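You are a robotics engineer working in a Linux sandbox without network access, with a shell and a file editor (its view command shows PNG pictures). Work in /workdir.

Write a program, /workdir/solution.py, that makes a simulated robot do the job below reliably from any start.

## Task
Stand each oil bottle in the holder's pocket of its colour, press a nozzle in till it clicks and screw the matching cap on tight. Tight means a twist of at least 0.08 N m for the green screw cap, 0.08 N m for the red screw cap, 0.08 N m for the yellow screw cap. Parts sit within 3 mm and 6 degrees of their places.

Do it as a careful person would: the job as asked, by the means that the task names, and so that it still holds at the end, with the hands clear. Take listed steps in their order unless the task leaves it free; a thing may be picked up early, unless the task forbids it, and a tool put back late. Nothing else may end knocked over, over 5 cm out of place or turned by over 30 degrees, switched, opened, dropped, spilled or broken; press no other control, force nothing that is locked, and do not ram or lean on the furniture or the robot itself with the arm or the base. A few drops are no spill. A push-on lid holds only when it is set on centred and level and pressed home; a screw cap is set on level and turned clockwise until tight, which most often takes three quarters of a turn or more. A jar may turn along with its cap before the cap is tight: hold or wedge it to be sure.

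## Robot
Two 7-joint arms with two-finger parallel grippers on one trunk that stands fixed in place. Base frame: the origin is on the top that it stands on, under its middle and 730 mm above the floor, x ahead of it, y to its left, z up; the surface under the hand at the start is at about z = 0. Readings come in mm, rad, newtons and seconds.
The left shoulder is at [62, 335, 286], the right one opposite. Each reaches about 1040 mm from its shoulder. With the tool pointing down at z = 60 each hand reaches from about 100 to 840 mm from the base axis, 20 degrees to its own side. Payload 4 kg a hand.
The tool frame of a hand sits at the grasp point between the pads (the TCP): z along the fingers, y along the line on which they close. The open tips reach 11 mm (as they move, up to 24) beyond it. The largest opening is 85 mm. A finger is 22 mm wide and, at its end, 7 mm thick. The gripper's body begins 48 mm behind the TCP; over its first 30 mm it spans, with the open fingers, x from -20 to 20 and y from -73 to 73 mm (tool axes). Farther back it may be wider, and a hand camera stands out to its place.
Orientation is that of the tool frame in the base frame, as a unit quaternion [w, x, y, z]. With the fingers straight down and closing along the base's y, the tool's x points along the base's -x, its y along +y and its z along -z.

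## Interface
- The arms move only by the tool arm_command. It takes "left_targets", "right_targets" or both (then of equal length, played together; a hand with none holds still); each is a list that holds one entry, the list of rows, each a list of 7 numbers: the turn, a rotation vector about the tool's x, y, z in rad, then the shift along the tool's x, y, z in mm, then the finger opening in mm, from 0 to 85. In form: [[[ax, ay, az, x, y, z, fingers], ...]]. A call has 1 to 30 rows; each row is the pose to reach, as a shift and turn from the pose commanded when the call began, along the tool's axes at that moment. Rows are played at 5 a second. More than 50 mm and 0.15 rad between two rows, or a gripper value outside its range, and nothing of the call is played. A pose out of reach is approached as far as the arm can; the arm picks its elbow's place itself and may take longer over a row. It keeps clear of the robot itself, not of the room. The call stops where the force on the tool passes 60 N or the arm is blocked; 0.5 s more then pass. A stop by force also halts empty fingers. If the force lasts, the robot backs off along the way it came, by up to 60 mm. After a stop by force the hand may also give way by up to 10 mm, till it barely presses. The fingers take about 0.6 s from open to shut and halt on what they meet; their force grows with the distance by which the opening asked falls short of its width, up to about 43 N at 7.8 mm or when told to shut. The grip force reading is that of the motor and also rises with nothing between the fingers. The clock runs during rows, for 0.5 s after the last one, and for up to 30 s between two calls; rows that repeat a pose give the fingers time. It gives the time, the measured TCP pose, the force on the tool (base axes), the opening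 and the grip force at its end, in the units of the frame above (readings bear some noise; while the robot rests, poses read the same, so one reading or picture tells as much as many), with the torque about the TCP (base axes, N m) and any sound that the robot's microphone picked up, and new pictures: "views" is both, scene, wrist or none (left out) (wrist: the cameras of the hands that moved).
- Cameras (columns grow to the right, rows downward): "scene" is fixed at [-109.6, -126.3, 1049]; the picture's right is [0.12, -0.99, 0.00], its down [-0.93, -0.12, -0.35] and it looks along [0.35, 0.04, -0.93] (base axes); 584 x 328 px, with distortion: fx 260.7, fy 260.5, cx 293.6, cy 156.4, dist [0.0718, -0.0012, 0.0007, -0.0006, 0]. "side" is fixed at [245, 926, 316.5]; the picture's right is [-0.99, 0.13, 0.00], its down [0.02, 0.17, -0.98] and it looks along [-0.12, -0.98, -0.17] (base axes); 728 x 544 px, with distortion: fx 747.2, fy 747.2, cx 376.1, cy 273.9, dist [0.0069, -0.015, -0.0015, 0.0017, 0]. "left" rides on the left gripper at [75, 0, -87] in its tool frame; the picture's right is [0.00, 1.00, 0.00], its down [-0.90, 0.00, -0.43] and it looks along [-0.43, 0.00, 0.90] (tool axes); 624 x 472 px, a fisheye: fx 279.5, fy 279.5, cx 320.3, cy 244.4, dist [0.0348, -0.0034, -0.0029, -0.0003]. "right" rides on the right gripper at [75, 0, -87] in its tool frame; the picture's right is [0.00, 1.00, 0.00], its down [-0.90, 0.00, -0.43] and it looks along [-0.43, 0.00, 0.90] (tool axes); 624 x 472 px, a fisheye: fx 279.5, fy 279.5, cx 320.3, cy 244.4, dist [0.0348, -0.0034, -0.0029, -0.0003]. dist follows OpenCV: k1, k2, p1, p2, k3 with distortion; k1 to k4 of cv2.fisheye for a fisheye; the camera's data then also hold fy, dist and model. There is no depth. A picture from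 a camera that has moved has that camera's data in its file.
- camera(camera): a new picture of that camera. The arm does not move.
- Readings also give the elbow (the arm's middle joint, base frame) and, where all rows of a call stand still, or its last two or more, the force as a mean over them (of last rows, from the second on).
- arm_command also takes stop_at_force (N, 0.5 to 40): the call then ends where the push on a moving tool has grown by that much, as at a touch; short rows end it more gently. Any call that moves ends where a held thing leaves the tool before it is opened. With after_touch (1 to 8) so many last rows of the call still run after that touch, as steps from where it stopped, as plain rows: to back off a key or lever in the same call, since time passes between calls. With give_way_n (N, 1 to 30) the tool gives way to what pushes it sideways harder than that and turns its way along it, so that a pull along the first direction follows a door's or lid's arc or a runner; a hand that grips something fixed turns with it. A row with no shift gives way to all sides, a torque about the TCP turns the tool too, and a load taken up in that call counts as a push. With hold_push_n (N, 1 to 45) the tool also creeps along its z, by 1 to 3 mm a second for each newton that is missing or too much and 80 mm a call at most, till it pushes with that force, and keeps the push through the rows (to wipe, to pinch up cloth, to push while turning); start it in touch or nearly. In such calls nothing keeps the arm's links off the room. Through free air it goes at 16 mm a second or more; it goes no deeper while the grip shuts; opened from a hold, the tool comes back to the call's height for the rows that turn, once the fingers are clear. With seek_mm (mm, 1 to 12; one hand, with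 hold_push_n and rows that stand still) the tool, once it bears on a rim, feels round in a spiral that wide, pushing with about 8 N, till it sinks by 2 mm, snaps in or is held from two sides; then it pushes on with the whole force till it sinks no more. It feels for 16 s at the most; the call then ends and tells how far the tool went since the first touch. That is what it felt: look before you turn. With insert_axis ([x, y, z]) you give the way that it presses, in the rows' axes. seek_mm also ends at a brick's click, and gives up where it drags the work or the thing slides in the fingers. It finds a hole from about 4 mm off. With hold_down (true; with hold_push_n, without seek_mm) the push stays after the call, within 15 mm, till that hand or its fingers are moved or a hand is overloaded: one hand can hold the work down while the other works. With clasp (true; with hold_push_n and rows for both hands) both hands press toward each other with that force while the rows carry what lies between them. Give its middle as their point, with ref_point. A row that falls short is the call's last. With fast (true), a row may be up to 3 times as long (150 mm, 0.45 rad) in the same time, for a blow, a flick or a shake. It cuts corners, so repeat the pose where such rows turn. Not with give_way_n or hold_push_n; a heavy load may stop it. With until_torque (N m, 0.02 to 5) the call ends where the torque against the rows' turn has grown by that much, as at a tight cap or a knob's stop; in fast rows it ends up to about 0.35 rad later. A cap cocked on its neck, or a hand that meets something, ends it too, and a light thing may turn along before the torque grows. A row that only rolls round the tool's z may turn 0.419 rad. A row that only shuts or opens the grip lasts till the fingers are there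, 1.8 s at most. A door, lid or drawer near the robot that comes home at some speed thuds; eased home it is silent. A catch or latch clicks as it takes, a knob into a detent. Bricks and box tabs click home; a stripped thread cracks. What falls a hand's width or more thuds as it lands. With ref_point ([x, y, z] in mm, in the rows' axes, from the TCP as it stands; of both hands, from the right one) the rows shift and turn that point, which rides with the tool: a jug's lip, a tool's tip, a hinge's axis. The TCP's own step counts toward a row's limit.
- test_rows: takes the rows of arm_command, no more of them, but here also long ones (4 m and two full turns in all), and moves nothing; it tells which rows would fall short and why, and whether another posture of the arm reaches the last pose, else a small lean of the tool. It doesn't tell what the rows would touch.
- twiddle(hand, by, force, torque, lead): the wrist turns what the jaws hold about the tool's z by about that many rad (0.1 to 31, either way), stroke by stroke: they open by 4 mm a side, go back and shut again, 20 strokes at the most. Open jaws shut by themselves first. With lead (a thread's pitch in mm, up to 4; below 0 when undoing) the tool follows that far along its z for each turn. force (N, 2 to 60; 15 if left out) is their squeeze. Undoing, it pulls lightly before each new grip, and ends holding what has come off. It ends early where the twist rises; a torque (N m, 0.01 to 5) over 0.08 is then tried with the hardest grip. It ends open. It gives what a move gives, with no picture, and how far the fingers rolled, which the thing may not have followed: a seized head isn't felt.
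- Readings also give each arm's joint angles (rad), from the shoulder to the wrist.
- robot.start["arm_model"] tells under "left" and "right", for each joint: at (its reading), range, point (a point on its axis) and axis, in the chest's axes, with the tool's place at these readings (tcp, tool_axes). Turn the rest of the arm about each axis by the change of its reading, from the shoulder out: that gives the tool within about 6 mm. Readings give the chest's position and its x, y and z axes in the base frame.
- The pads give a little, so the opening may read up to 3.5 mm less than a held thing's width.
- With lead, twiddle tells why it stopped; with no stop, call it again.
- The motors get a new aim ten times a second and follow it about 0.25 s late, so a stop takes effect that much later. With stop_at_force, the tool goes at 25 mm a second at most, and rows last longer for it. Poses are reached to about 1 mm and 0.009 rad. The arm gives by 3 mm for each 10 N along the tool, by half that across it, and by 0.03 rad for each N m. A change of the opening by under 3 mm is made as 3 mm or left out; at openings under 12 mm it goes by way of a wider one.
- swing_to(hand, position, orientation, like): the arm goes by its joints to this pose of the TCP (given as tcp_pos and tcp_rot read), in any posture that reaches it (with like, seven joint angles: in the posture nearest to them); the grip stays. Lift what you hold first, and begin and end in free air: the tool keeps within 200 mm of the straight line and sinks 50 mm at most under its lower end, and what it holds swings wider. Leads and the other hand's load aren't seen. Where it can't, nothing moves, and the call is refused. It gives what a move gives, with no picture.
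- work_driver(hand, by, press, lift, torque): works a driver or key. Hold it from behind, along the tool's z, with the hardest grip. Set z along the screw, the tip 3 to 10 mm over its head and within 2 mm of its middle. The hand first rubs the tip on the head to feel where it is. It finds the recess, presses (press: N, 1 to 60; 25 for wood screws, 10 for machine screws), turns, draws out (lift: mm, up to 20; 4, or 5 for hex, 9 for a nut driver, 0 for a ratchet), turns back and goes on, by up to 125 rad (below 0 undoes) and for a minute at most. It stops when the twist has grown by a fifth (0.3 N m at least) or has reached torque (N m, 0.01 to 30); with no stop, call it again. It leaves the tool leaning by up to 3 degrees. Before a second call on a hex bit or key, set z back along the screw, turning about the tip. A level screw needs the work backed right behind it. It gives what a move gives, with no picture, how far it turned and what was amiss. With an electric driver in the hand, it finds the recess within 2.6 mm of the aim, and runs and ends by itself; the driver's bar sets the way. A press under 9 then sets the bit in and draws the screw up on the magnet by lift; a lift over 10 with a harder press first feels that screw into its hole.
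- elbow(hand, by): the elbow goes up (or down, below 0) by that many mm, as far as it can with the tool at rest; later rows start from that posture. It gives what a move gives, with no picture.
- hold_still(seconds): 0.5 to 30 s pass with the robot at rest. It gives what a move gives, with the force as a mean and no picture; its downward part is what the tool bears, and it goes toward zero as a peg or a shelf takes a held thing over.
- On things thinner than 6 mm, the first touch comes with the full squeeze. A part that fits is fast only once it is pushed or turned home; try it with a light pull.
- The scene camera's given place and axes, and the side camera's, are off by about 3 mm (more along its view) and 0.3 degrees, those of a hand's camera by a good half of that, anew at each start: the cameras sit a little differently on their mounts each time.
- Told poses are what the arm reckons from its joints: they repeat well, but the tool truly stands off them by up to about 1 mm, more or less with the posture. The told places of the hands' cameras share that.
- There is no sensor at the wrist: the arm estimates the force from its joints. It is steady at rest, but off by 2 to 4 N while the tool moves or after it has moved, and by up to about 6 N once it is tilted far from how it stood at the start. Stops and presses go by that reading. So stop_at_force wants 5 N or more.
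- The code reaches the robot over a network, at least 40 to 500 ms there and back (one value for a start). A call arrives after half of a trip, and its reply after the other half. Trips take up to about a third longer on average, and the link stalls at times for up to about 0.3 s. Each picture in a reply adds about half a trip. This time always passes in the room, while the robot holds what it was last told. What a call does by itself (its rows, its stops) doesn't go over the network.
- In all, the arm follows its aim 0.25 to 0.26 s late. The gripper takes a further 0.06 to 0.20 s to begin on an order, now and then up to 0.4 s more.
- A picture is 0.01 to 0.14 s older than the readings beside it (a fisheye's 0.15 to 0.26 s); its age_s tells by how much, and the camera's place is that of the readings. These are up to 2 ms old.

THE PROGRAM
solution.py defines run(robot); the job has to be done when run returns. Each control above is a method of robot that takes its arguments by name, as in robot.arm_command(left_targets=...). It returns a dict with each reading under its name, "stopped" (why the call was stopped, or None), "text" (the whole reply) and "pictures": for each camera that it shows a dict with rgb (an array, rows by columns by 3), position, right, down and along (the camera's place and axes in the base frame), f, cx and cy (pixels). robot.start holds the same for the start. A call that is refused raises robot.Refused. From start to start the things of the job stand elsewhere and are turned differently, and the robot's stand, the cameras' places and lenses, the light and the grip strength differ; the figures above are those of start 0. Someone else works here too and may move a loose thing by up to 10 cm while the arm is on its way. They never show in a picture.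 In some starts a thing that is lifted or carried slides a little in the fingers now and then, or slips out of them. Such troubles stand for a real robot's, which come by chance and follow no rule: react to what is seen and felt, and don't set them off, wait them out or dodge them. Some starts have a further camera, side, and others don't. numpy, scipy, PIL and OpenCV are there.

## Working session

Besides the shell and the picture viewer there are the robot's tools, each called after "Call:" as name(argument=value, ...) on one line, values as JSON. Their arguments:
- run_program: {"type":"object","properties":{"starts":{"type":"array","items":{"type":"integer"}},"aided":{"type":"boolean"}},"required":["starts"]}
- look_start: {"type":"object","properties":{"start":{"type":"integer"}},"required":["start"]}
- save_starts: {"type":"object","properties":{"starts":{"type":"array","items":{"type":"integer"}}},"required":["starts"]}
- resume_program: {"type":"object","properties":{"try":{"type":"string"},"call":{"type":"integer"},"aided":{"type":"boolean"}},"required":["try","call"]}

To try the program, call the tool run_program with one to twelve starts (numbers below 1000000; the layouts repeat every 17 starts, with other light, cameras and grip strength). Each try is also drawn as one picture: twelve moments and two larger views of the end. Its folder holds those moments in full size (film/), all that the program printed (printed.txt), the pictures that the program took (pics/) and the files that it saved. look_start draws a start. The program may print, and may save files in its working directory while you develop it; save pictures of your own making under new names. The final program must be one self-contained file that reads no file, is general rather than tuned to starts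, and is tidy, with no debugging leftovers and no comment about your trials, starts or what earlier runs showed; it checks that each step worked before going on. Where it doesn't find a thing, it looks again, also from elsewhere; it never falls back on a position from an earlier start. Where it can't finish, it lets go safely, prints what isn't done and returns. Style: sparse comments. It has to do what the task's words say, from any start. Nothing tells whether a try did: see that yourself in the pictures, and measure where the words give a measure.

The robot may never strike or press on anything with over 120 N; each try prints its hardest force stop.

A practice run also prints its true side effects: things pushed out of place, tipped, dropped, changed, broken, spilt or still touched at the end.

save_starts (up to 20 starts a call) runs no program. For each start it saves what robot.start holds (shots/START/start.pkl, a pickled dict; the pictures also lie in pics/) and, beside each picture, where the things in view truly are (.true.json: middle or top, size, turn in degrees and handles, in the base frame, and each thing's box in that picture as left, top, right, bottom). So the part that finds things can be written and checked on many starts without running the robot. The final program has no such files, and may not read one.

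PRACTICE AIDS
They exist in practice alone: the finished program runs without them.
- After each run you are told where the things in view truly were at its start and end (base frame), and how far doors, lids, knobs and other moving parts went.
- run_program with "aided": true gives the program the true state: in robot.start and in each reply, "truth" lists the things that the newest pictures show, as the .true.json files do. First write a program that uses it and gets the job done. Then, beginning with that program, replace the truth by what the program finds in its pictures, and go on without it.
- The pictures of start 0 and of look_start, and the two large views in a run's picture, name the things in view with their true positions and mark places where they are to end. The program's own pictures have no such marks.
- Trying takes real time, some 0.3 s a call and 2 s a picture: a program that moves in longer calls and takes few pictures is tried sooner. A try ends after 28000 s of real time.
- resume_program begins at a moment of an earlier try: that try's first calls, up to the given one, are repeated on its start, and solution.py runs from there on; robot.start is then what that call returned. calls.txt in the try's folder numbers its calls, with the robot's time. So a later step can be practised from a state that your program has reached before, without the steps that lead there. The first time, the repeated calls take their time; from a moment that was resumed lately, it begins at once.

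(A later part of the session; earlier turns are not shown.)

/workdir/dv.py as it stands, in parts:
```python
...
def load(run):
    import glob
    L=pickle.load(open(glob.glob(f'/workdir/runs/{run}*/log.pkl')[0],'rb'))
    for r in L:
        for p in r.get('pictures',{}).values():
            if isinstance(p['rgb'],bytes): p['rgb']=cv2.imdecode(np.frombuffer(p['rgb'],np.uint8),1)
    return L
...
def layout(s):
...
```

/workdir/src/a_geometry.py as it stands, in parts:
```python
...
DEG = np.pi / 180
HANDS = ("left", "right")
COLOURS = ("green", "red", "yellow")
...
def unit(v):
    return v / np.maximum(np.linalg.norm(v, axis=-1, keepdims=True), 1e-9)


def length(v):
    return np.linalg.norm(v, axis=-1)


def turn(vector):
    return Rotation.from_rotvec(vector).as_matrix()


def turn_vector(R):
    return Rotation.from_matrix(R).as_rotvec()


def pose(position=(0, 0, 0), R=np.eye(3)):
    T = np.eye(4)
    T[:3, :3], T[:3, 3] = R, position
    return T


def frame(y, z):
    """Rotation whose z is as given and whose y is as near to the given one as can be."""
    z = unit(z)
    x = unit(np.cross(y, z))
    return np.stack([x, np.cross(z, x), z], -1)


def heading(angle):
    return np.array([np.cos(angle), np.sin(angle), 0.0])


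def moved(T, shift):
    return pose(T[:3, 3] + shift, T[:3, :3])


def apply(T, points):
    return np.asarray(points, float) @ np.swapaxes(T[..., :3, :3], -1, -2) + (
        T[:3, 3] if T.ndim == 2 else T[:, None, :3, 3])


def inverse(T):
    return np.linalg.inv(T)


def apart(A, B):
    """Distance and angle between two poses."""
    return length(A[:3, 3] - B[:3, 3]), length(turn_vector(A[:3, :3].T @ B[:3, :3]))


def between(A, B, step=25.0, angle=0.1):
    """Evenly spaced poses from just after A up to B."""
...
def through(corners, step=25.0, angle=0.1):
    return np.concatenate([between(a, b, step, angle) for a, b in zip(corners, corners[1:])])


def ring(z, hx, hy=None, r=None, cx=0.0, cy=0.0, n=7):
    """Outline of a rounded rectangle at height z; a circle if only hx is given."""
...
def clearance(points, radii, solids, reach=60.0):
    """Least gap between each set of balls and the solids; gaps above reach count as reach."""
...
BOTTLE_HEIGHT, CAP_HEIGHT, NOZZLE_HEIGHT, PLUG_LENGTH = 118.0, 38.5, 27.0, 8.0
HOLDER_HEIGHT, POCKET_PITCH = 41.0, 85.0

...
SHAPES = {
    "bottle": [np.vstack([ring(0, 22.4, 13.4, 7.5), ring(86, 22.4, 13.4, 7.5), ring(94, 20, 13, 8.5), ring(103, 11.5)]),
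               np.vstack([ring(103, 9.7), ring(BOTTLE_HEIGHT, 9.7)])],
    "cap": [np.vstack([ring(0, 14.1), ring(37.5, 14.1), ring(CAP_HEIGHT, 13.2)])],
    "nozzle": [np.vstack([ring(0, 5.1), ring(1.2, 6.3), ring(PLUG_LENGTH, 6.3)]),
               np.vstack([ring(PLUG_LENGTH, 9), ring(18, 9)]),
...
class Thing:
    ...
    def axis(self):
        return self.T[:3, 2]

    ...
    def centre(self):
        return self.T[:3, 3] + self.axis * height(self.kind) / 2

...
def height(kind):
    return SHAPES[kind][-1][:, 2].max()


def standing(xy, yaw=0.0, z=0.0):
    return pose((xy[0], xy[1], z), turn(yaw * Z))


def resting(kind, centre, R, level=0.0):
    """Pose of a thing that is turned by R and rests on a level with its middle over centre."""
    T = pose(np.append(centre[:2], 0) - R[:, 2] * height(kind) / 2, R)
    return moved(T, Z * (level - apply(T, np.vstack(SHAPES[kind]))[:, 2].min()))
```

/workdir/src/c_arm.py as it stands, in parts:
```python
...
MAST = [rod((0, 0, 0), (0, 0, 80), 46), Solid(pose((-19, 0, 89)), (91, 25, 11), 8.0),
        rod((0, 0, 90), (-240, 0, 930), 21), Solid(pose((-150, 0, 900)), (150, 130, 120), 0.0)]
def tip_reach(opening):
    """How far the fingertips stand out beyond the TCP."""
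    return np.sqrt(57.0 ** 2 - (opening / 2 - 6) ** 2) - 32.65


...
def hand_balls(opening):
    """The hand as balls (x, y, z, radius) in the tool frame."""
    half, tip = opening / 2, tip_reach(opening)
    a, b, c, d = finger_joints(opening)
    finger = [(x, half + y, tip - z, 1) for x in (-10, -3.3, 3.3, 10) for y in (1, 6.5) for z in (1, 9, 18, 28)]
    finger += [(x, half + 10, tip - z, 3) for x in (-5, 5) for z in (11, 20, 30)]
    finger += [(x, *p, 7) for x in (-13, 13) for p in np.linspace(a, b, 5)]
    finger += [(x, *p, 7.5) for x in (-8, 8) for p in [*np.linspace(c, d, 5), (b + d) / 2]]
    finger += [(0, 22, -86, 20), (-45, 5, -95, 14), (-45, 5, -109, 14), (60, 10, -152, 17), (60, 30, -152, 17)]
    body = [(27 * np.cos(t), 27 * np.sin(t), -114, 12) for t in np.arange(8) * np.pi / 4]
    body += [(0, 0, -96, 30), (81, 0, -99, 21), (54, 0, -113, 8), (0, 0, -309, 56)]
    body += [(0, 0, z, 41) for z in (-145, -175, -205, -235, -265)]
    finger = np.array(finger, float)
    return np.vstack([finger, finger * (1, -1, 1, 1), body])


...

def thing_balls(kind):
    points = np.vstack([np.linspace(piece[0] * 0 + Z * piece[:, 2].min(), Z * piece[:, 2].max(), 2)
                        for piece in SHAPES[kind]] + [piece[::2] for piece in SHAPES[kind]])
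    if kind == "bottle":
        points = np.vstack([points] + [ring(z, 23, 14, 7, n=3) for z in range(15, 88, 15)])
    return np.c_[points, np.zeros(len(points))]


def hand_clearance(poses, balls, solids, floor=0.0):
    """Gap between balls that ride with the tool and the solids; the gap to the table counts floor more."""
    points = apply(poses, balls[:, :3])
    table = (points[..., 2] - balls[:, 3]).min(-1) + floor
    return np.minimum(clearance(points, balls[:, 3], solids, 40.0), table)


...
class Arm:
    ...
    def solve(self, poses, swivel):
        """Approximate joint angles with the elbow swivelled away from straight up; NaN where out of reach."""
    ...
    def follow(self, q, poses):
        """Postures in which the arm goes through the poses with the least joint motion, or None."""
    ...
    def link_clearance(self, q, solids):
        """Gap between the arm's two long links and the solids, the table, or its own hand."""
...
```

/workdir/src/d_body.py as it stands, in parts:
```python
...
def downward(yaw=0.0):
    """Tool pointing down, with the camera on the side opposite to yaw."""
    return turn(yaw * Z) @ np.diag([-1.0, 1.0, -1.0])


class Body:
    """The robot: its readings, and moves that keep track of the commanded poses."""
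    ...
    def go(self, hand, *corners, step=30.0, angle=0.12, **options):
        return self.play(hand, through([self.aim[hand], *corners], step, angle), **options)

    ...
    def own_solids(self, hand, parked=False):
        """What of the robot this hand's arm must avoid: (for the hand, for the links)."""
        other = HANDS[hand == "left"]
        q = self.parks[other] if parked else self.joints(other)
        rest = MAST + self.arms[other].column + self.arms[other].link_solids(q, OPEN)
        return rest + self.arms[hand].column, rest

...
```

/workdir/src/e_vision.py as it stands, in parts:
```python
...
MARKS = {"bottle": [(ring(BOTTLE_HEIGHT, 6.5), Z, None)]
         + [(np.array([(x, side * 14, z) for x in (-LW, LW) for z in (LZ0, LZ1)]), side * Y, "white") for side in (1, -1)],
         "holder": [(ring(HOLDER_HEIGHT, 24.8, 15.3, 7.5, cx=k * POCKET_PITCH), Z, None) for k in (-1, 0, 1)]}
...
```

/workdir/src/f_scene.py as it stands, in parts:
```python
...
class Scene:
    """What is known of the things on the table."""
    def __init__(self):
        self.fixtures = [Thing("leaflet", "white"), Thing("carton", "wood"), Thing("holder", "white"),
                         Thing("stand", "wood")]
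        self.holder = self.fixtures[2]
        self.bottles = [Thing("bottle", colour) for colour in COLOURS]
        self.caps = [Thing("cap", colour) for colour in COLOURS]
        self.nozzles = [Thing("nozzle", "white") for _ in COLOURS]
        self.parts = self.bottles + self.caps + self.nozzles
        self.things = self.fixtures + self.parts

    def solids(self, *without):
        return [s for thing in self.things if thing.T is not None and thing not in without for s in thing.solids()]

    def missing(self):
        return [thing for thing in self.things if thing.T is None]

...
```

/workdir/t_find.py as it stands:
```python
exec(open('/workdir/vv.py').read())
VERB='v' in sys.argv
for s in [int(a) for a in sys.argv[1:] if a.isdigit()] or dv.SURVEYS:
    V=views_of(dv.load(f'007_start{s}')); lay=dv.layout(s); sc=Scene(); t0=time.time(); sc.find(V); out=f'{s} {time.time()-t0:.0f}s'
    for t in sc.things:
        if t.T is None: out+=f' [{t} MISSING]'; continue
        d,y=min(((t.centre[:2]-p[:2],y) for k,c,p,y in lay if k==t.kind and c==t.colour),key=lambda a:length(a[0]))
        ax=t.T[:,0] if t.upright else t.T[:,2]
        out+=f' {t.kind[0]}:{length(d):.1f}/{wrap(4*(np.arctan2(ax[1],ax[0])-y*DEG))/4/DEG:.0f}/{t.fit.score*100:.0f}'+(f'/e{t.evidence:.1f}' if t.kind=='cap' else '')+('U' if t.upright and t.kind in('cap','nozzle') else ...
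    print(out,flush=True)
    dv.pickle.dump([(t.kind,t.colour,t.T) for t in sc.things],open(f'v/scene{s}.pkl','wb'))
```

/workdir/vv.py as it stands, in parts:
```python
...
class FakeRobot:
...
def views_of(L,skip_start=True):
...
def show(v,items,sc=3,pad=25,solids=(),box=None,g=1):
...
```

```bash
cd /workdir && sed -i '/^LW, LZ0/d; s/for x in (-LW, LW) for z in (LZ0, LZ1)/for x in (-14.3, 14.3) for z in (35, 79)/' src/e_vision.py && (python3 t_find.py 17 18 19 20 22 24 & python3 t_find.py 25 28 29 30 31; wait) | cut -c1-150
```

```text
17 12s l:1.7/-1/70 c:0.9/0/86 h:1.0/-0/67 s:1.2/-1/69 b:2.9/-1/66 b:2.2/1/63 b:0.9/3/57 c:1.1/-1/72/e0.2 c:1.4/1/85/e0.1 c:1.3/0/69/e0.2 n:2.2/27/70 n
25 13s l:5.0/0/74 c:2.2/0/86 h:2.1/-0/75 s:2.2/0/72 b:1.7/-2/71 b:1.4/1/76 b:0.7/-0/61 c:1.7/1/76/e0.2 c:2.4/-0/78/e0.1 c:2.2/-1/70/e0.0 n:2.4/2/79 n:
28 11s l:1.3/0/87 c:1.1/-0/85 h:0.8/-0/79 s:0.7/-0/76 b:2.0/-7/72 b:0.2/2/64 b:1.5/-1/73 c:1.2/-0/85/e0.2 c:0.2/-0/86/e0.4 c:0.4/-0/81/e0.3 n:1.2/0/78
18 13s [white leaflet MISSING] [wood carton MISSING] h:1.1/-0/71 s:1.1/-0/65 b:1.0/-0/57 b:1.1/-1/57 b:0.8/-1/60 c:1.5/3/72/e1.1 c:1.1/0/77/e0.5 c:1.1
19 11s l:0.7/-0/81 c:1.6/0/84 h:0.2/0/79 s:1.0/-0/71 b:1.2/3/59 b:0.5/2/61 b:0.5/1/62 c:1.8/0/82/e0.9 c:1.0/1/82/e0.6 c:0.9/-0/81/e0.0 n:0.8/-0/75 n:1
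29 13s l:1.3/-0/70 c:1.9/-0/85 h:0.4/-0/79 s:0.8/-0/81 b:0.9/0/65 b:1.2/2/68 b:0.8/2/71 c:1.3/-1/76/e0.6 c:1.6/-1/76/e0.3 c:0.6/-0/80/e0.4 n:0.6/1/78 
20 11s l:2.1/0/83 c:1.4/0/78 h:2.8/-0/72 s:2.4/-0/67 b:1.2/-1/58 b:1.1/-0/60 b:2.5/2/63 c:2.4/-0/70/e0.1 c:2.3/0/85/e0.0 c:2.5/-0/80/e0.6 n:2.5/-1/75 
30 17s l:1.3/-1/79 c:1.1/0/85 h:1.5/-0/80 s:1.4/0/78 b:1.1/2/71 [red bottle MISSING] b:0.5/2/67 c:1.3/-1/86/e0.9 c:1.3/0/82/e0.7 c:1.7/-0/81/e0.2 n:1.
22 12s l:1.6/0/75 c:0.5/0/85 h:1.8/-0/84 s:0.7/0/81 b:2.0/1/52 b:1.3/-0/78 b:2.1/-0/59 c:1.8/-1/87/e0.6 c:1.4/0/91/e0.3 c:0.5/0/83/e0.2 n:1.6/-0/86 n:
31 12s l:0.6/-0/67 c:1.1/-0/85 h:0.2/-0/71 s:1.2/-0/72 b:0.5/-3/67 b:2.1/-2/66 b:2.2/0/72 c:0.6/-0/75/e0.1 c:1.0/-1/76/e0.1 c:1.0/0/67/e0.0 n:1.4/0/68
24 12s l:2.5/0/71 c:2.4/-0/67 h:0.7/-0/75 s:0.6/0/77 b:0.2/-0/75 b:0.7/0/59 b:0.3/-0/72 c:1.0/1/79/e0.1 c:0.8/-1/80/e0.2 c:0.8/0/70/e0.0 n:0.8/-0/74 n
```

```bash
cd /workdir
python3 - <<'EOF'
p='/workdir/src/c_arm.py'; s=open(p).read()
a=s.index("def thing_balls"); b=s.index("def hand_clearance")
s=s[:a]+'''def thing_balls(kind, T):
    """A part at T as balls."""
    balls = {"nozzle": [(0, 0, 6, 7), (0, 0, 13, 10), (0, 0, 23, 4.5)],
             "cap": [(*p, 5) for z in (4, 19, 35) for p in ring(z, 10, n=3)],
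             "bottle": [(*p, 5) for z in range(4, 95, 12) for p in ring(z, 18.5, 9.5, 2, n=2)] + [(0, 0, 110, 12)]}
    balls = np.array(balls[kind], float)
    return np.c_[apply(T, balls[:, :3]), balls[:, 3]]


'''+s[b:]
s=s.replace('''    return np.vstack([finger, finger * (1, -1, 1, 1), body])''','''    balls = np.vstack([finger, finger * (1, -1, 1, 1), body])
    balls[:, 3] += np.clip(-balls[:, 2] / 25, 0, 6)
    return balls''')
open(p,'w').write(s)
p='/workdir/src/f_scene.py'; s=open(p).read()
s=s.replace('''        self.things = self.fixtures + self.parts
''','''        self.things = self.fixtures + self.parts
        self.pockets = None

    def pocket(self, colour):
        return self.holder.T @ pose((self.pockets[colour], 0, POCKET_FLOOR))
''')
open(p,'w').write(s)
p='/workdir/src/a_geometry.py'; s=open(p).read()
s=s.replace("HOLDER_HEIGHT, POCKET_PITCH = 41.0, 85.0","HOLDER_HEIGHT, POCKET_PITCH, POCKET_FLOOR = 41.0, 85.0, 6.0")
open(p,'w').write(s)
EOF
cat > src/g_plan.py <<'EOF'
# ---------------------------------------------------------------- planning

SAFE_HEIGHT = 160.0
STANDOFF = {"bottle": 70.0, "cap": 55.0, "nozzle": 55.0}
SWIVELS = (0.0, 0.4, -0.4, 0.8, -0.8, 1.2, -1.2)
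# Along the axis of each part: the stretch that the pads can hold, and how low they may reach for it to go home.
GRIP_ZONE = {"bottle": (20, 86, 64), "cap": (0, 38, 9), "nozzle": (8, 18, 6.5)}

Grip = namedtuple("Grip", "T tool width cost direct")
Pick = namedtuple("Pick", "cost hand grip opening way high q")
Plan = namedtuple("Plan", "thing pick goal hover path target")


def back(T, by):
    return T @ pose((0, 0, -by))


def closing_frames(thing):
    """The part's pose, turned about its axis so that its y is a line on which the jaws may close."""
    if thing.kind == "bottle":
        frames = [(thing.T @ pose(R=turn(k * np.pi / 2 * Z)), 46.0 if k % 2 else 28.0, 2.0 * (k % 2)) for k in range(4)]
        return [f for f in frames if abs(f[0][2, 1]) < 0.2]
    width = 28.0 if thing.kind == "cap" else 18.0
    if abs(thing.axis[2]) > 0.9:
        return [(thing.T @ pose(R=turn(a * DEG * Z)), width, 0.0) for a in range(0, 360, 15)]
    level = pose(thing.T[:3, 3], frame(np.cross(Z, thing.axis), thing.axis))
    rolls = (0, 15, -15, 30, -30) if thing.kind == "cap" else (0, 12, -12)
    return [(level @ pose(R=turn((roll + half) * DEG * Z)), width, abs(roll) / 8) for roll in rolls for half in (0, 180)]


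def grips(thing, floor):
    """Ways to hold a part that rests at the height floor."""
    low, high, lowest = GRIP_ZONE[thing.kind]
    for T, width, cost in closing_frames(thing):
        tip, balls = tip_reach(width), hand_balls(width + 6)
        corners = np.array([(11, 0, tip), (-11, 0, tip), (-11, 0, tip - 37), (11, 0, tip - 37)])
        edge = np.linspace(corners, np.roll(corners, 1, 0), 60).reshape(-1, 3)
        for lean in range(-170, 181, 10):
            R = turn(lean * DEG * Y) @ downward()
            if (T[:3, :3] @ R)[2, 2] > -0.25:
                continue
            across, _, along = (edge @ R.T).T
            side, depth = -1 if lean > 0 else 1, 11.0 if thing.kind != "cap" else 11 + abs(np.sin(lean * DEG))
            shift = side * (depth - (side * across).max())
            if abs(T[2, 0]) > 0.5:
                room = (apply(T @ pose((shift, 0, 0), R), balls[:, :3])[:, 2] - balls[:, 3]).min() - floor - 1.8
                shift, depth = shift + min(room, 0) / -T[2, 0], depth + min(room, 0) / abs(T[2, 0])
            if depth < 3.5:
                continue
            held = along[np.abs(across + shift) < 0.5]
            over_neck = along[np.abs(across + shift) < (5.5 if thing.kind == "nozzle" else 99)]
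            for rise, direct in ((lowest - over_neck.min(), True), ((low + high - held.min() - held.max()) / 2, False)):
                contact = min(high, held.max() + rise) - max(low, held.min() + rise)
                if contact > 4 and (abs(lean) <= 80 if direct else thing.kind != "bottle" or not thing.upright):
                    tool = T @ pose((shift, 0, rise), R)
                    yield Grip(T, tool, width, cost + 8 / contact + 6 * (1 + tool[2, 2]), direct)
    if thing.kind != "bottle" and abs(thing.axis[2]) < 0.2:
        width = height(thing.kind)
        for side, lean in itertools.product((1, -1), range(-60, 61, 15)):
            tool = pose(thing.centre, frame(side * thing.axis, -Z) @ turn(lean * DEG * Y))
            corner = apply(tool, [(x, 0, tip_reach(width)) for x in (-11, 11)])
            corner = corner[corner[:, 2].argmin()] if lean else corner.mean(0)
            tool = moved(tool, np.append(thing.centre[:2], floor + 2) - corner)
            yield Grip(thing.T, tool, width, 5 + 6 * (1 + tool[2, 2]), False)


class Planner:
    """Finds grips, postures and paths that keep clear of everything known."""

    def __init__(self, body, scene):
        self.body, self.scene = body, scene
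        self.last_hand, self.refused = None, []

    def postures(self, hand, tools, solids):
        """For each tool pose and swivel, the joint angles and what they cost; the cost is inf where they won't do."""
        arm = self.body.arms[hand]
        q = np.stack([arm.solve(tools, swivel) for swivel in SWIVELS], 1)
        cost, slack = np.full(q.shape[:2], np.inf), arm.slack(q)
        good = (slack > 0.08) & (q[..., 3] > 0.4)
        if good.any():
            gap = arm.link_clearance(q[good], solids + self.body.own_solids(hand, True)[1])
            cost[good] = np.where(gap > 12, 30 / np.maximum(gap, 1) + 0.25 / slack[good], np.inf)
        return q, cost + np.abs(SWIVELS) + 0.5 * (hand != self.last_hand)

    def follows(self, hand, q, poses, solids):
        """The posture at the end of a path, or None if the arm can't go along it."""
        arm = self.body.arms[hand]
        postures = arm.follow(q, poses)
        if postures is not None and arm.link_clearance(postures, solids + self.body.own_solids(hand, True)[1]).min() > 8:
            return postures[-1]

    def gaps(self, hand, tools, opening, solids, offsets=(pose(),), shifts=(0 * Z,)):
        """Least gap of the hand at each of the tools, moved by offsets in its own axes and by shifts."""
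        poses = np.stack([tools @ offset + np.pad(np.reshape(shift, (3, 1)), ((0, 1), (3, 0)))
                          for offset in offsets for shift in shifts])
        gaps = hand_clearance(poses.reshape(-1, 4, 4), hand_balls(opening), solids + self.body.own_solids(hand, True)[0], 12)
        return gaps.reshape(len(poses), -1).min(0) - 99 * (gaps.reshape(len(poses), -1) < 0).any(0)

    def way_up(self, hand, T, opening, solids):
        """A direction in which the hand can leave for the safe height, and its pose there."""
        balls = hand_balls(opening)
        rise = max(SAFE_HEIGHT + 25 - (apply(T, balls[:, :3])[:, 2] - balls[:, 3]).min(), 1.0)
        ways = [Z, unit(Z - T[:3, 2]), -T[:3, 2]] + [unit(2 * Z + heading(a)) for a in np.arange(8) * np.pi / 4]
        least = min(self.gaps(hand, T[None], opening, solids)[0] - 1, 8)
        for way in ways:
            high = moved(T, way / max(way[2], 0.4) * rise)
            gaps = self.gaps(hand, between(T, high, 15), opening, solids)
            if way[2] > 0.4 and gaps.min() > least and gaps[-1] > 11:
                yield way / way[2], high

    def picks(self, thing, direct):
        """Ways to take a part from where it is, the easiest first."""
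        scene, standoff = self.scene, STANDOFF[thing.kind]
        solids = scene.solids(thing)
        options = [g for g in grips(thing, scene.level(thing)) if g.direct or not direct]
        options = [g for g in options if not any(apart(g.tool, T)[0] < 8 and apart(g.tool, T)[1] < 0.2 for T in self.refused)]
        picks = []
        for hand, width in itertools.product(HANDS, {g.width for g in options}):
            same = [g for g in options if g.width == width]
            tools = np.array([g.tool for g in same])
            q, cost = self.postures(hand, tools, solids)
            index = np.flatnonzero(np.isfinite(cost).any(1))
            if len(index):
                shut = self.gaps(hand, tools[index], width, solids, shifts=(0 * Z, 10 * Z, 20 * Z))
                offsets = [back(pose(), d) for d in np.linspace(0, standoff, 5)]
                plays = np.array([9.0, 6.0, 3.5])
                gaps = np.array([np.minimum(shut, self.gaps(hand, tools[index], width + 2 * play, solids, offsets))
                                 for play in plays])
                risk = np.where(gaps > 1.5, 12 / np.maximum(gaps, 1) + 10 / plays[:, None], np.inf)
                for i, risk, play in zip(index, risk.min(0), plays[risk.argmin(0)]):
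                    picks += [Pick(same[i].cost + risk + cost[i, k], hand, same[i], width + 2 * play, None, None, q[i, k])
                              for k in np.argsort(cost[i])[:3] if np.isfinite(risk + cost[i, k])]
        return sorted(picks, key=lambda pick: pick.cost)

    def approach(self, thing, pick):
        """Completes a pick with the way down to it; also gives the posture at the grip."""
        solids, before = self.scene.solids(thing), back(pick.grip.tool, STANDOFF[thing.kind])
        q = self.follows(pick.hand, pick.q, [pick.grip.tool], solids)
        for way, high in self.way_up(pick.hand, before, pick.opening, solids + thing.solids()) if q is not None else ():
            top = self.follows(pick.hand, q, through([pick.grip.tool, before, high], 40), solids)
            if top is not None:
                return pick._replace(way=way, high=high, q=top), q
        return None, None

    def drops(self, thing, pick, goals, hover, solids):
        """What it costs to let go of the part at each of the goals."""
        grip = pick.grip
        tools = goals @ inverse(grip.T) @ grip.tool
        cost = self.postures(pick.hand, tools, solids)[1].min(1)
        good = np.isfinite(cost)
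        if good.any():
            gaps = np.minimum(self.gaps(pick.hand, tools[good], grip.width, solids, shifts=np.linspace(0, hover, 3)[:, None] * Z),
                              self.gaps(pick.hand, tools[good], grip.width + 12, solids,
                                        [back(pose(), d) for d in np.linspace(0, STANDOFF[thing.kind], 4)]))
            lowest = hand_clearance(tools[good], hand_balls(grip.width), [])
            cost[good] += np.where((gaps > 4) & (lowest > 1.2), 30 / np.maximum(gaps, 1), np.inf)
        spin = length(turn_vector(grip.tool[:3, :3].T @ tools[:, :3, :3]))
        return cost + 6 * (1 + tools[:, 2, 2]) + 0.7 * spin

    def carry(self, thing, hand, q, start, way, held, width, goal, hover):
        """Tool poses that take a held part from a clear start to hover above its goal, or None."""
        solids, end = self.scene.solids(thing), goal @ inverse(held)
        over = moved(end, hover * Z)
        balls = np.vstack([hand_balls(width), thing_balls(thing.kind, held)])
        around = solids + self.body.own_solids(hand, True)[0]
        aside = unit(np.cross(Z, over[:3, 3] - start[:3, 3]))
        tries = 0
        for rise, detour in sorted(itertools.product((0, 45, 90, 135, 190, 250), (0, 70, -70, 150, -150)),
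                                   key=lambda o: o[0] + 0.4 * abs(o[1])):
            a = moved(start, way * rise)
            b = moved(over, Z * max(12, a[2, 3] - over[2, 3]))
            middle = between(a, b, 1e9, 1e9)[0]
            middle[:3, :3] = a[:3, :3] @ turn(turn_vector(a[:3, :3].T @ b[:3, :3]) / 2)
            middle[:3, 3] = (a[:3, 3] + b[:3, 3]) / 2 + detour * aside
            if hand_clearance(through([a, middle, b], 12, 0.05), balls, around).min() < 9:
                continue
            if hand_clearance(through([start, a], 12), balls, around).min() < 1:
                continue
            path = through([start, a, middle, b, over], 30, 0.12)
            last = self.follows(hand, q, [*path, end, back(end, STANDOFF[thing.kind])], solids)
            if last is not None:
                return path
            tries += 1
            if tries > 2:
                break

    def transfer(self, thing, picks, goals_for, hover, target=None, accept=None, patience=25):
        """The easiest plan that takes a part to one of the goals that goals_for gives for a grip."""
        solids = self.scene.solids(thing, target) + (target.solids()[:1] if target else [])
        options, known = [], {}
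        for pick in picks:
            key = (pick.hand, (inverse(pick.grip.T) @ pick.grip.tool).round(1).tobytes(), pick.grip.T.round(2).tobytes())
            if len(options) > 40 and pick.cost > picks[0].cost + 4:
                break
            if key not in known:
                goals = np.array(goals_for(pick.grip))
                known[key] = goals, self.drops(thing, pick, goals, hover, solids)
            goals, costs = known[key]
            options += [(pick.cost + costs[k] + 0.5 * n, pick, goals[k])
                        for n, k in enumerate(np.argsort(costs)[:8]) if np.isfinite(costs[k])]
        approaches, failures = {}, {}
        while options and patience:
            _, pick, goal = options.pop(int(np.argmin([cost + failures.get(id(p.grip), 0) for cost, p, _ in options])))
            if id(pick) not in approaches:
                approaches[id(pick)] = self.approach(thing, pick)
            (full, q), grip = approaches[id(pick)], pick.grip
            failures[id(grip)] = failures.get(id(grip), 0) + 0.7
            if full is not None:
                patience -= 1
                start = back(grip.tool, STANDOFF[thing.kind])
                q = self.follows(pick.hand, q, [moved(grip.tool, 15 * Z), start], solids)
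                held = inverse(grip.tool) @ grip.T
                path = None if q is None else self.carry(thing, pick.hand, q, start, full.way, held, grip.width, goal, hover)
                if path is not None and (accept is None or accept(goal)):
                    return Plan(thing, full, goal, hover, path, target)

    def seat(self, thing):
        """Where a part belongs: its pose there, the height to come in at, and the bottle that takes it."""
        if thing.kind == "bottle":
            return self.scene.pocket(thing.colour), HOLDER_HEIGHT - POCKET_FLOOR + 8, None
        if thing.kind == "cap":
            bottle = self.scene.bottles[COLOURS.index(thing.colour)]
            return bottle.T @ pose(Z * 105), 38.0, bottle
        bottle = next(b for b in self.scene.bottles if not any(n.home is b for n in self.scene.nozzles))
        return bottle.T @ pose(Z * (BOTTLE_HEIGHT - PLUG_LENGTH)), PLUG_LENGTH + 7, bottle

    def home(self, thing):
        """A plan that takes a part to its place in one go."""
        seat, hover, target = self.seat(thing)

        def goals(grip):
            spins = range(0, 360, 15) if target else (0, 180) if grip.width < 40 else (90, 270)
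            return [seat @ pose(R=turn(spin * DEG * Z)) for spin in spins]

        return self.transfer(thing, self.picks(thing, True), goals, hover, target)

    def free_spots(self, thing):
        """Roomy places on the table, not far from a part and from the holder."""
        scene = self.scene
        points = np.stack(np.meshgrid(np.arange(120, 640, 20.0), np.arange(-400, 500, 20.0), [12.0]), -1).reshape(-1, 1, 3)
        solids = scene.solids(thing) + MAST + [s for arm in self.body.arms.values() for s in arm.column]
        tall = [s for s in solids if s.corners()[:, 2].max() > 90]
        room = np.minimum(clearance(points, 0, solids, 75), clearance(points + 70 * Z, 0, tall, 200) / 1.6)
        points = points[:, 0]
        worth = room - 0.04 * length(points - thing.centre) - 0.06 * length(points - scene.holder.centre)
        worth[(room < 32) | (length(points - thing.centre) < 25) | ~scene.on_table(points)] = -np.inf
        spots = []
        while len(spots) < 4 and np.isfinite(worth.max()):
            spots.append(points[worth.argmax()])
            worth[length(points - spots[-1]) < 90] = -np.inf
        return spots

    def aside(self, thing, handy):
        """A plan that puts a part down elsewhere, at a pose that handy approves of."""
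        spots, before = self.free_spots(thing), thing.T

        def goals(grip):
            rests = [np.eye(3)]
            if abs(thing.axis[2]) < 0.5 and thing.kind != "bottle":
                rests = [grip.T[:3, :3]]
            elif not thing.upright:
                rests += [turn(side * np.pi / 2 * Y) for side in (1, -1)]
            return [resting(thing.kind, spot, turn(a * DEG * Z) @ R) for spot in spots for R in rests for a in range(0, 360, 30)]

        def accept(goal):
            thing.T = goal
            try:
                return handy(thing)
            finally:
                thing.T = before

        return self.transfer(thing, self.picks(thing, False), goals, 15.0, accept=accept) if spots else None


EOF
python3 - <<'EOF'
p='/workdir/src/f_scene.py'; s=open(p).read()
s=s.replace('''    def missing(self):''','''    def level(self, thing):
        """Height of what a loose part rests on."""
        return apply(thing.T, np.vstack(SHAPES[thing.kind]))[:, 2].min()

    def on_table(self, points):
        return np.ones(len(points), bool)

    def missing(self):''')
open(p,'w').write(s)
EOF
cat > t_plan.py <<'EOF'
exec(open('/workdir/vv.py').read())
import os
def scene_of(s,rng):
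    sc=Scene(); lay=dv.layout(s); f=next((f'v/scene{k}.pkl' for k in dv.SURVEYS if k%17==s),None)
    seen=dv.pickle.load(open(f,'rb')) if f else []
    for k,c,p,y in lay:
        t=next(t for t in sc.things if t.kind==k and t.colour==c and t.T is None)
        if k in('cap','nozzle'):
            a=y*DEG+rng.integers(4)*np.pi/2
            for kk,cc,T in seen:
                if T is not None and kk==k and length(T[:2,3]-p[:2])<25 and abs(T[2,2])<.5: a=np.arctan2(T[1,2],T[0,2])+(rng.integers(2)*np.pi if k=='cap' else 0)
            t.T=resting(k,p,frame(Z,heading(a)))
        else: t.T=standing(p,y*DEG)
    sc.pockets=dict(green=-85,red=0,yellow=85); return sc
def simulate(sc,b):
    P=Planner(b,sc); out=''; t0=time.time()
    for group in (sc.bottles,sc.nozzles,sc.caps):
        for _ in range(8):
            todo=[t for t in group if not t.home]
            if not todo: break
            plan=next(filter(None,map(P.home,todo)),None); st=''
            if plan: plan.thing.home=plan.target or True
            else:
                plan=next(filter(None,(P.aside(t,P.home) for t in todo)),None); st='*'
            if not plan:
                out+=' FAIL '+str([(str(t),t.centre.round().tolist(),t.axis.round(1).tolist(),len(P.picks(t,False))) for t in todo]); break
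            k=plan.pick; e=plan.goal@inverse(k.grip.T)@k.grip.tool
            out+=f" {st}{plan.thing.kind[0]}{k.hand[0].upper()}{np.arccos(-k.grip.tool[2,2].clip(-1,1))/DEG:.0f}/{np.arccos(-e[2,2].clip(-1,1))/DEG:.0f}"
            plan.thing.T=plan.goal; P.last_hand=k.hand
    return f'{time.time()-t0:.0f}s'+out
if __name__=='__main__':
  for s in map(int,sys.argv[1:]):
    b=Body(FakeRobot(dv.pickle.load(open(f'shots/{s%17}/start.pkl','rb'))))
    print(s,simulate(scene_of(s%17,np.random.default_rng(s)),b),flush=True)
EOF
export OMP_NUM_THREADS=1; (timeout 500 python3 t_plan.py 0 1 2 3 4 5 6 7 & timeout 500 python3 t_plan.py 8 9 10 11 12 13 14 15 16; wait)
```

```text
0 11s bR10/10 bR10/10 bR10/10 nR30/60 nR40/50 *nL20/20 nL41/50 cL33/60 cL18/80 *cL18/18 cL33/60
1 5s bL10/10 bL0/0 bL0/0 nL30/60 nR30/60 nL40/50 cL50/40 cR10/80 cR30/60
2 7s bR10/10 bR10/10 bL0/0 nL10/80 nL16/80 FAIL [('white nozzle', [290.0, -269.0, 9.0], [-0.7, -0.7, 0.0], 0)] cL18/80 cR42/50 *cL10/10 cL33/60
3 9s bR0/0 bR0/0 bR10/10 nL30/60 nL30/60 *nL10/10 nR40/50 cR30/60 cL40/50 cL10/80
4 6s bR20/20 bR20/20 bL0/0 nR10/80 nL20/70 FAIL [('white nozzle', [317.0, 63.0, 9.0], [-0.7, 0.7, 0.0], 0)] cL33/60 cR40/50 *cL20/20 cL50/40
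5 6s bR10/10 bL30/30 bR0/0 nR10/80 nL30/60 *nL61/61 nR40/50 cL30/60 cL30/60 cL20/70
6 5s bR20/20 bL10/10 bL0/0 nL20/70 nL10/80 nL20/70 cR20/70 cR33/60 cR30/60
7 5s bR20/20 bR0/0 bR20/20 nR40/50 nR16/80 nL30/60 cR30/60 cR30/60 cL20/70
8 54s bR0/0 bL40/40 bR10/10 nR50/40 *nR10/10 nR20/70 *nR16/16 nR20/70 cR10/80 cR30/60 cR30/60
9 15s bL20/20 bL10/10 bL10/10 nL20/70 nR16/80 *nL0/0 nL30/60 cL30/60 cL20/70 *cL0/0 cL42/50
10 5s bR0/0 bR0/0 bR10/10 nL30/60 nL16/80 *nL20/20 nL10/80 cR20/70 cL30/60 cL30/60
11 6s bR30/30 bR10/10 bR20/20 nL10/80 nL41/50 FAIL [('white nozzle', [309.0, 182.0, 9.0], [0.8, 0.6, 0.0], 0)] cL20/70 cL50/40 *cR10/10 cR30/60
12 10s bR0/0 bR0/0 bR0/0 nR20/70 nR20/70 *nR15/15 nR30/60 cR50/40 cR25/70 *cR10/10 cR33/60
13 9s bL30/30 bL40/40 bL0/0 nL20/70 nR16/80 *nR10/10 nR20/70 cR40/50 cR25/70 cL33/60
14 4s bR0/0 bR0/0 bL10/10 nL20/70 nL20/70 nR16/80 cL30/60 cL30/60 cL42/50
15 5s bR10/10 bR0/0 bR10/10 nR40/50 nL16/80 nL20/70 cL20/70 cL18/80 FAIL [('green cap', [316.0, -96.0, 14.0], [-0.4, -0.9, 0.0], 0)]
16 4s bR0/0 bR0/0 bR10/10 nL20/70 nL20/70 nR30/60 cR33/60 cL40/50 cL20/70
```

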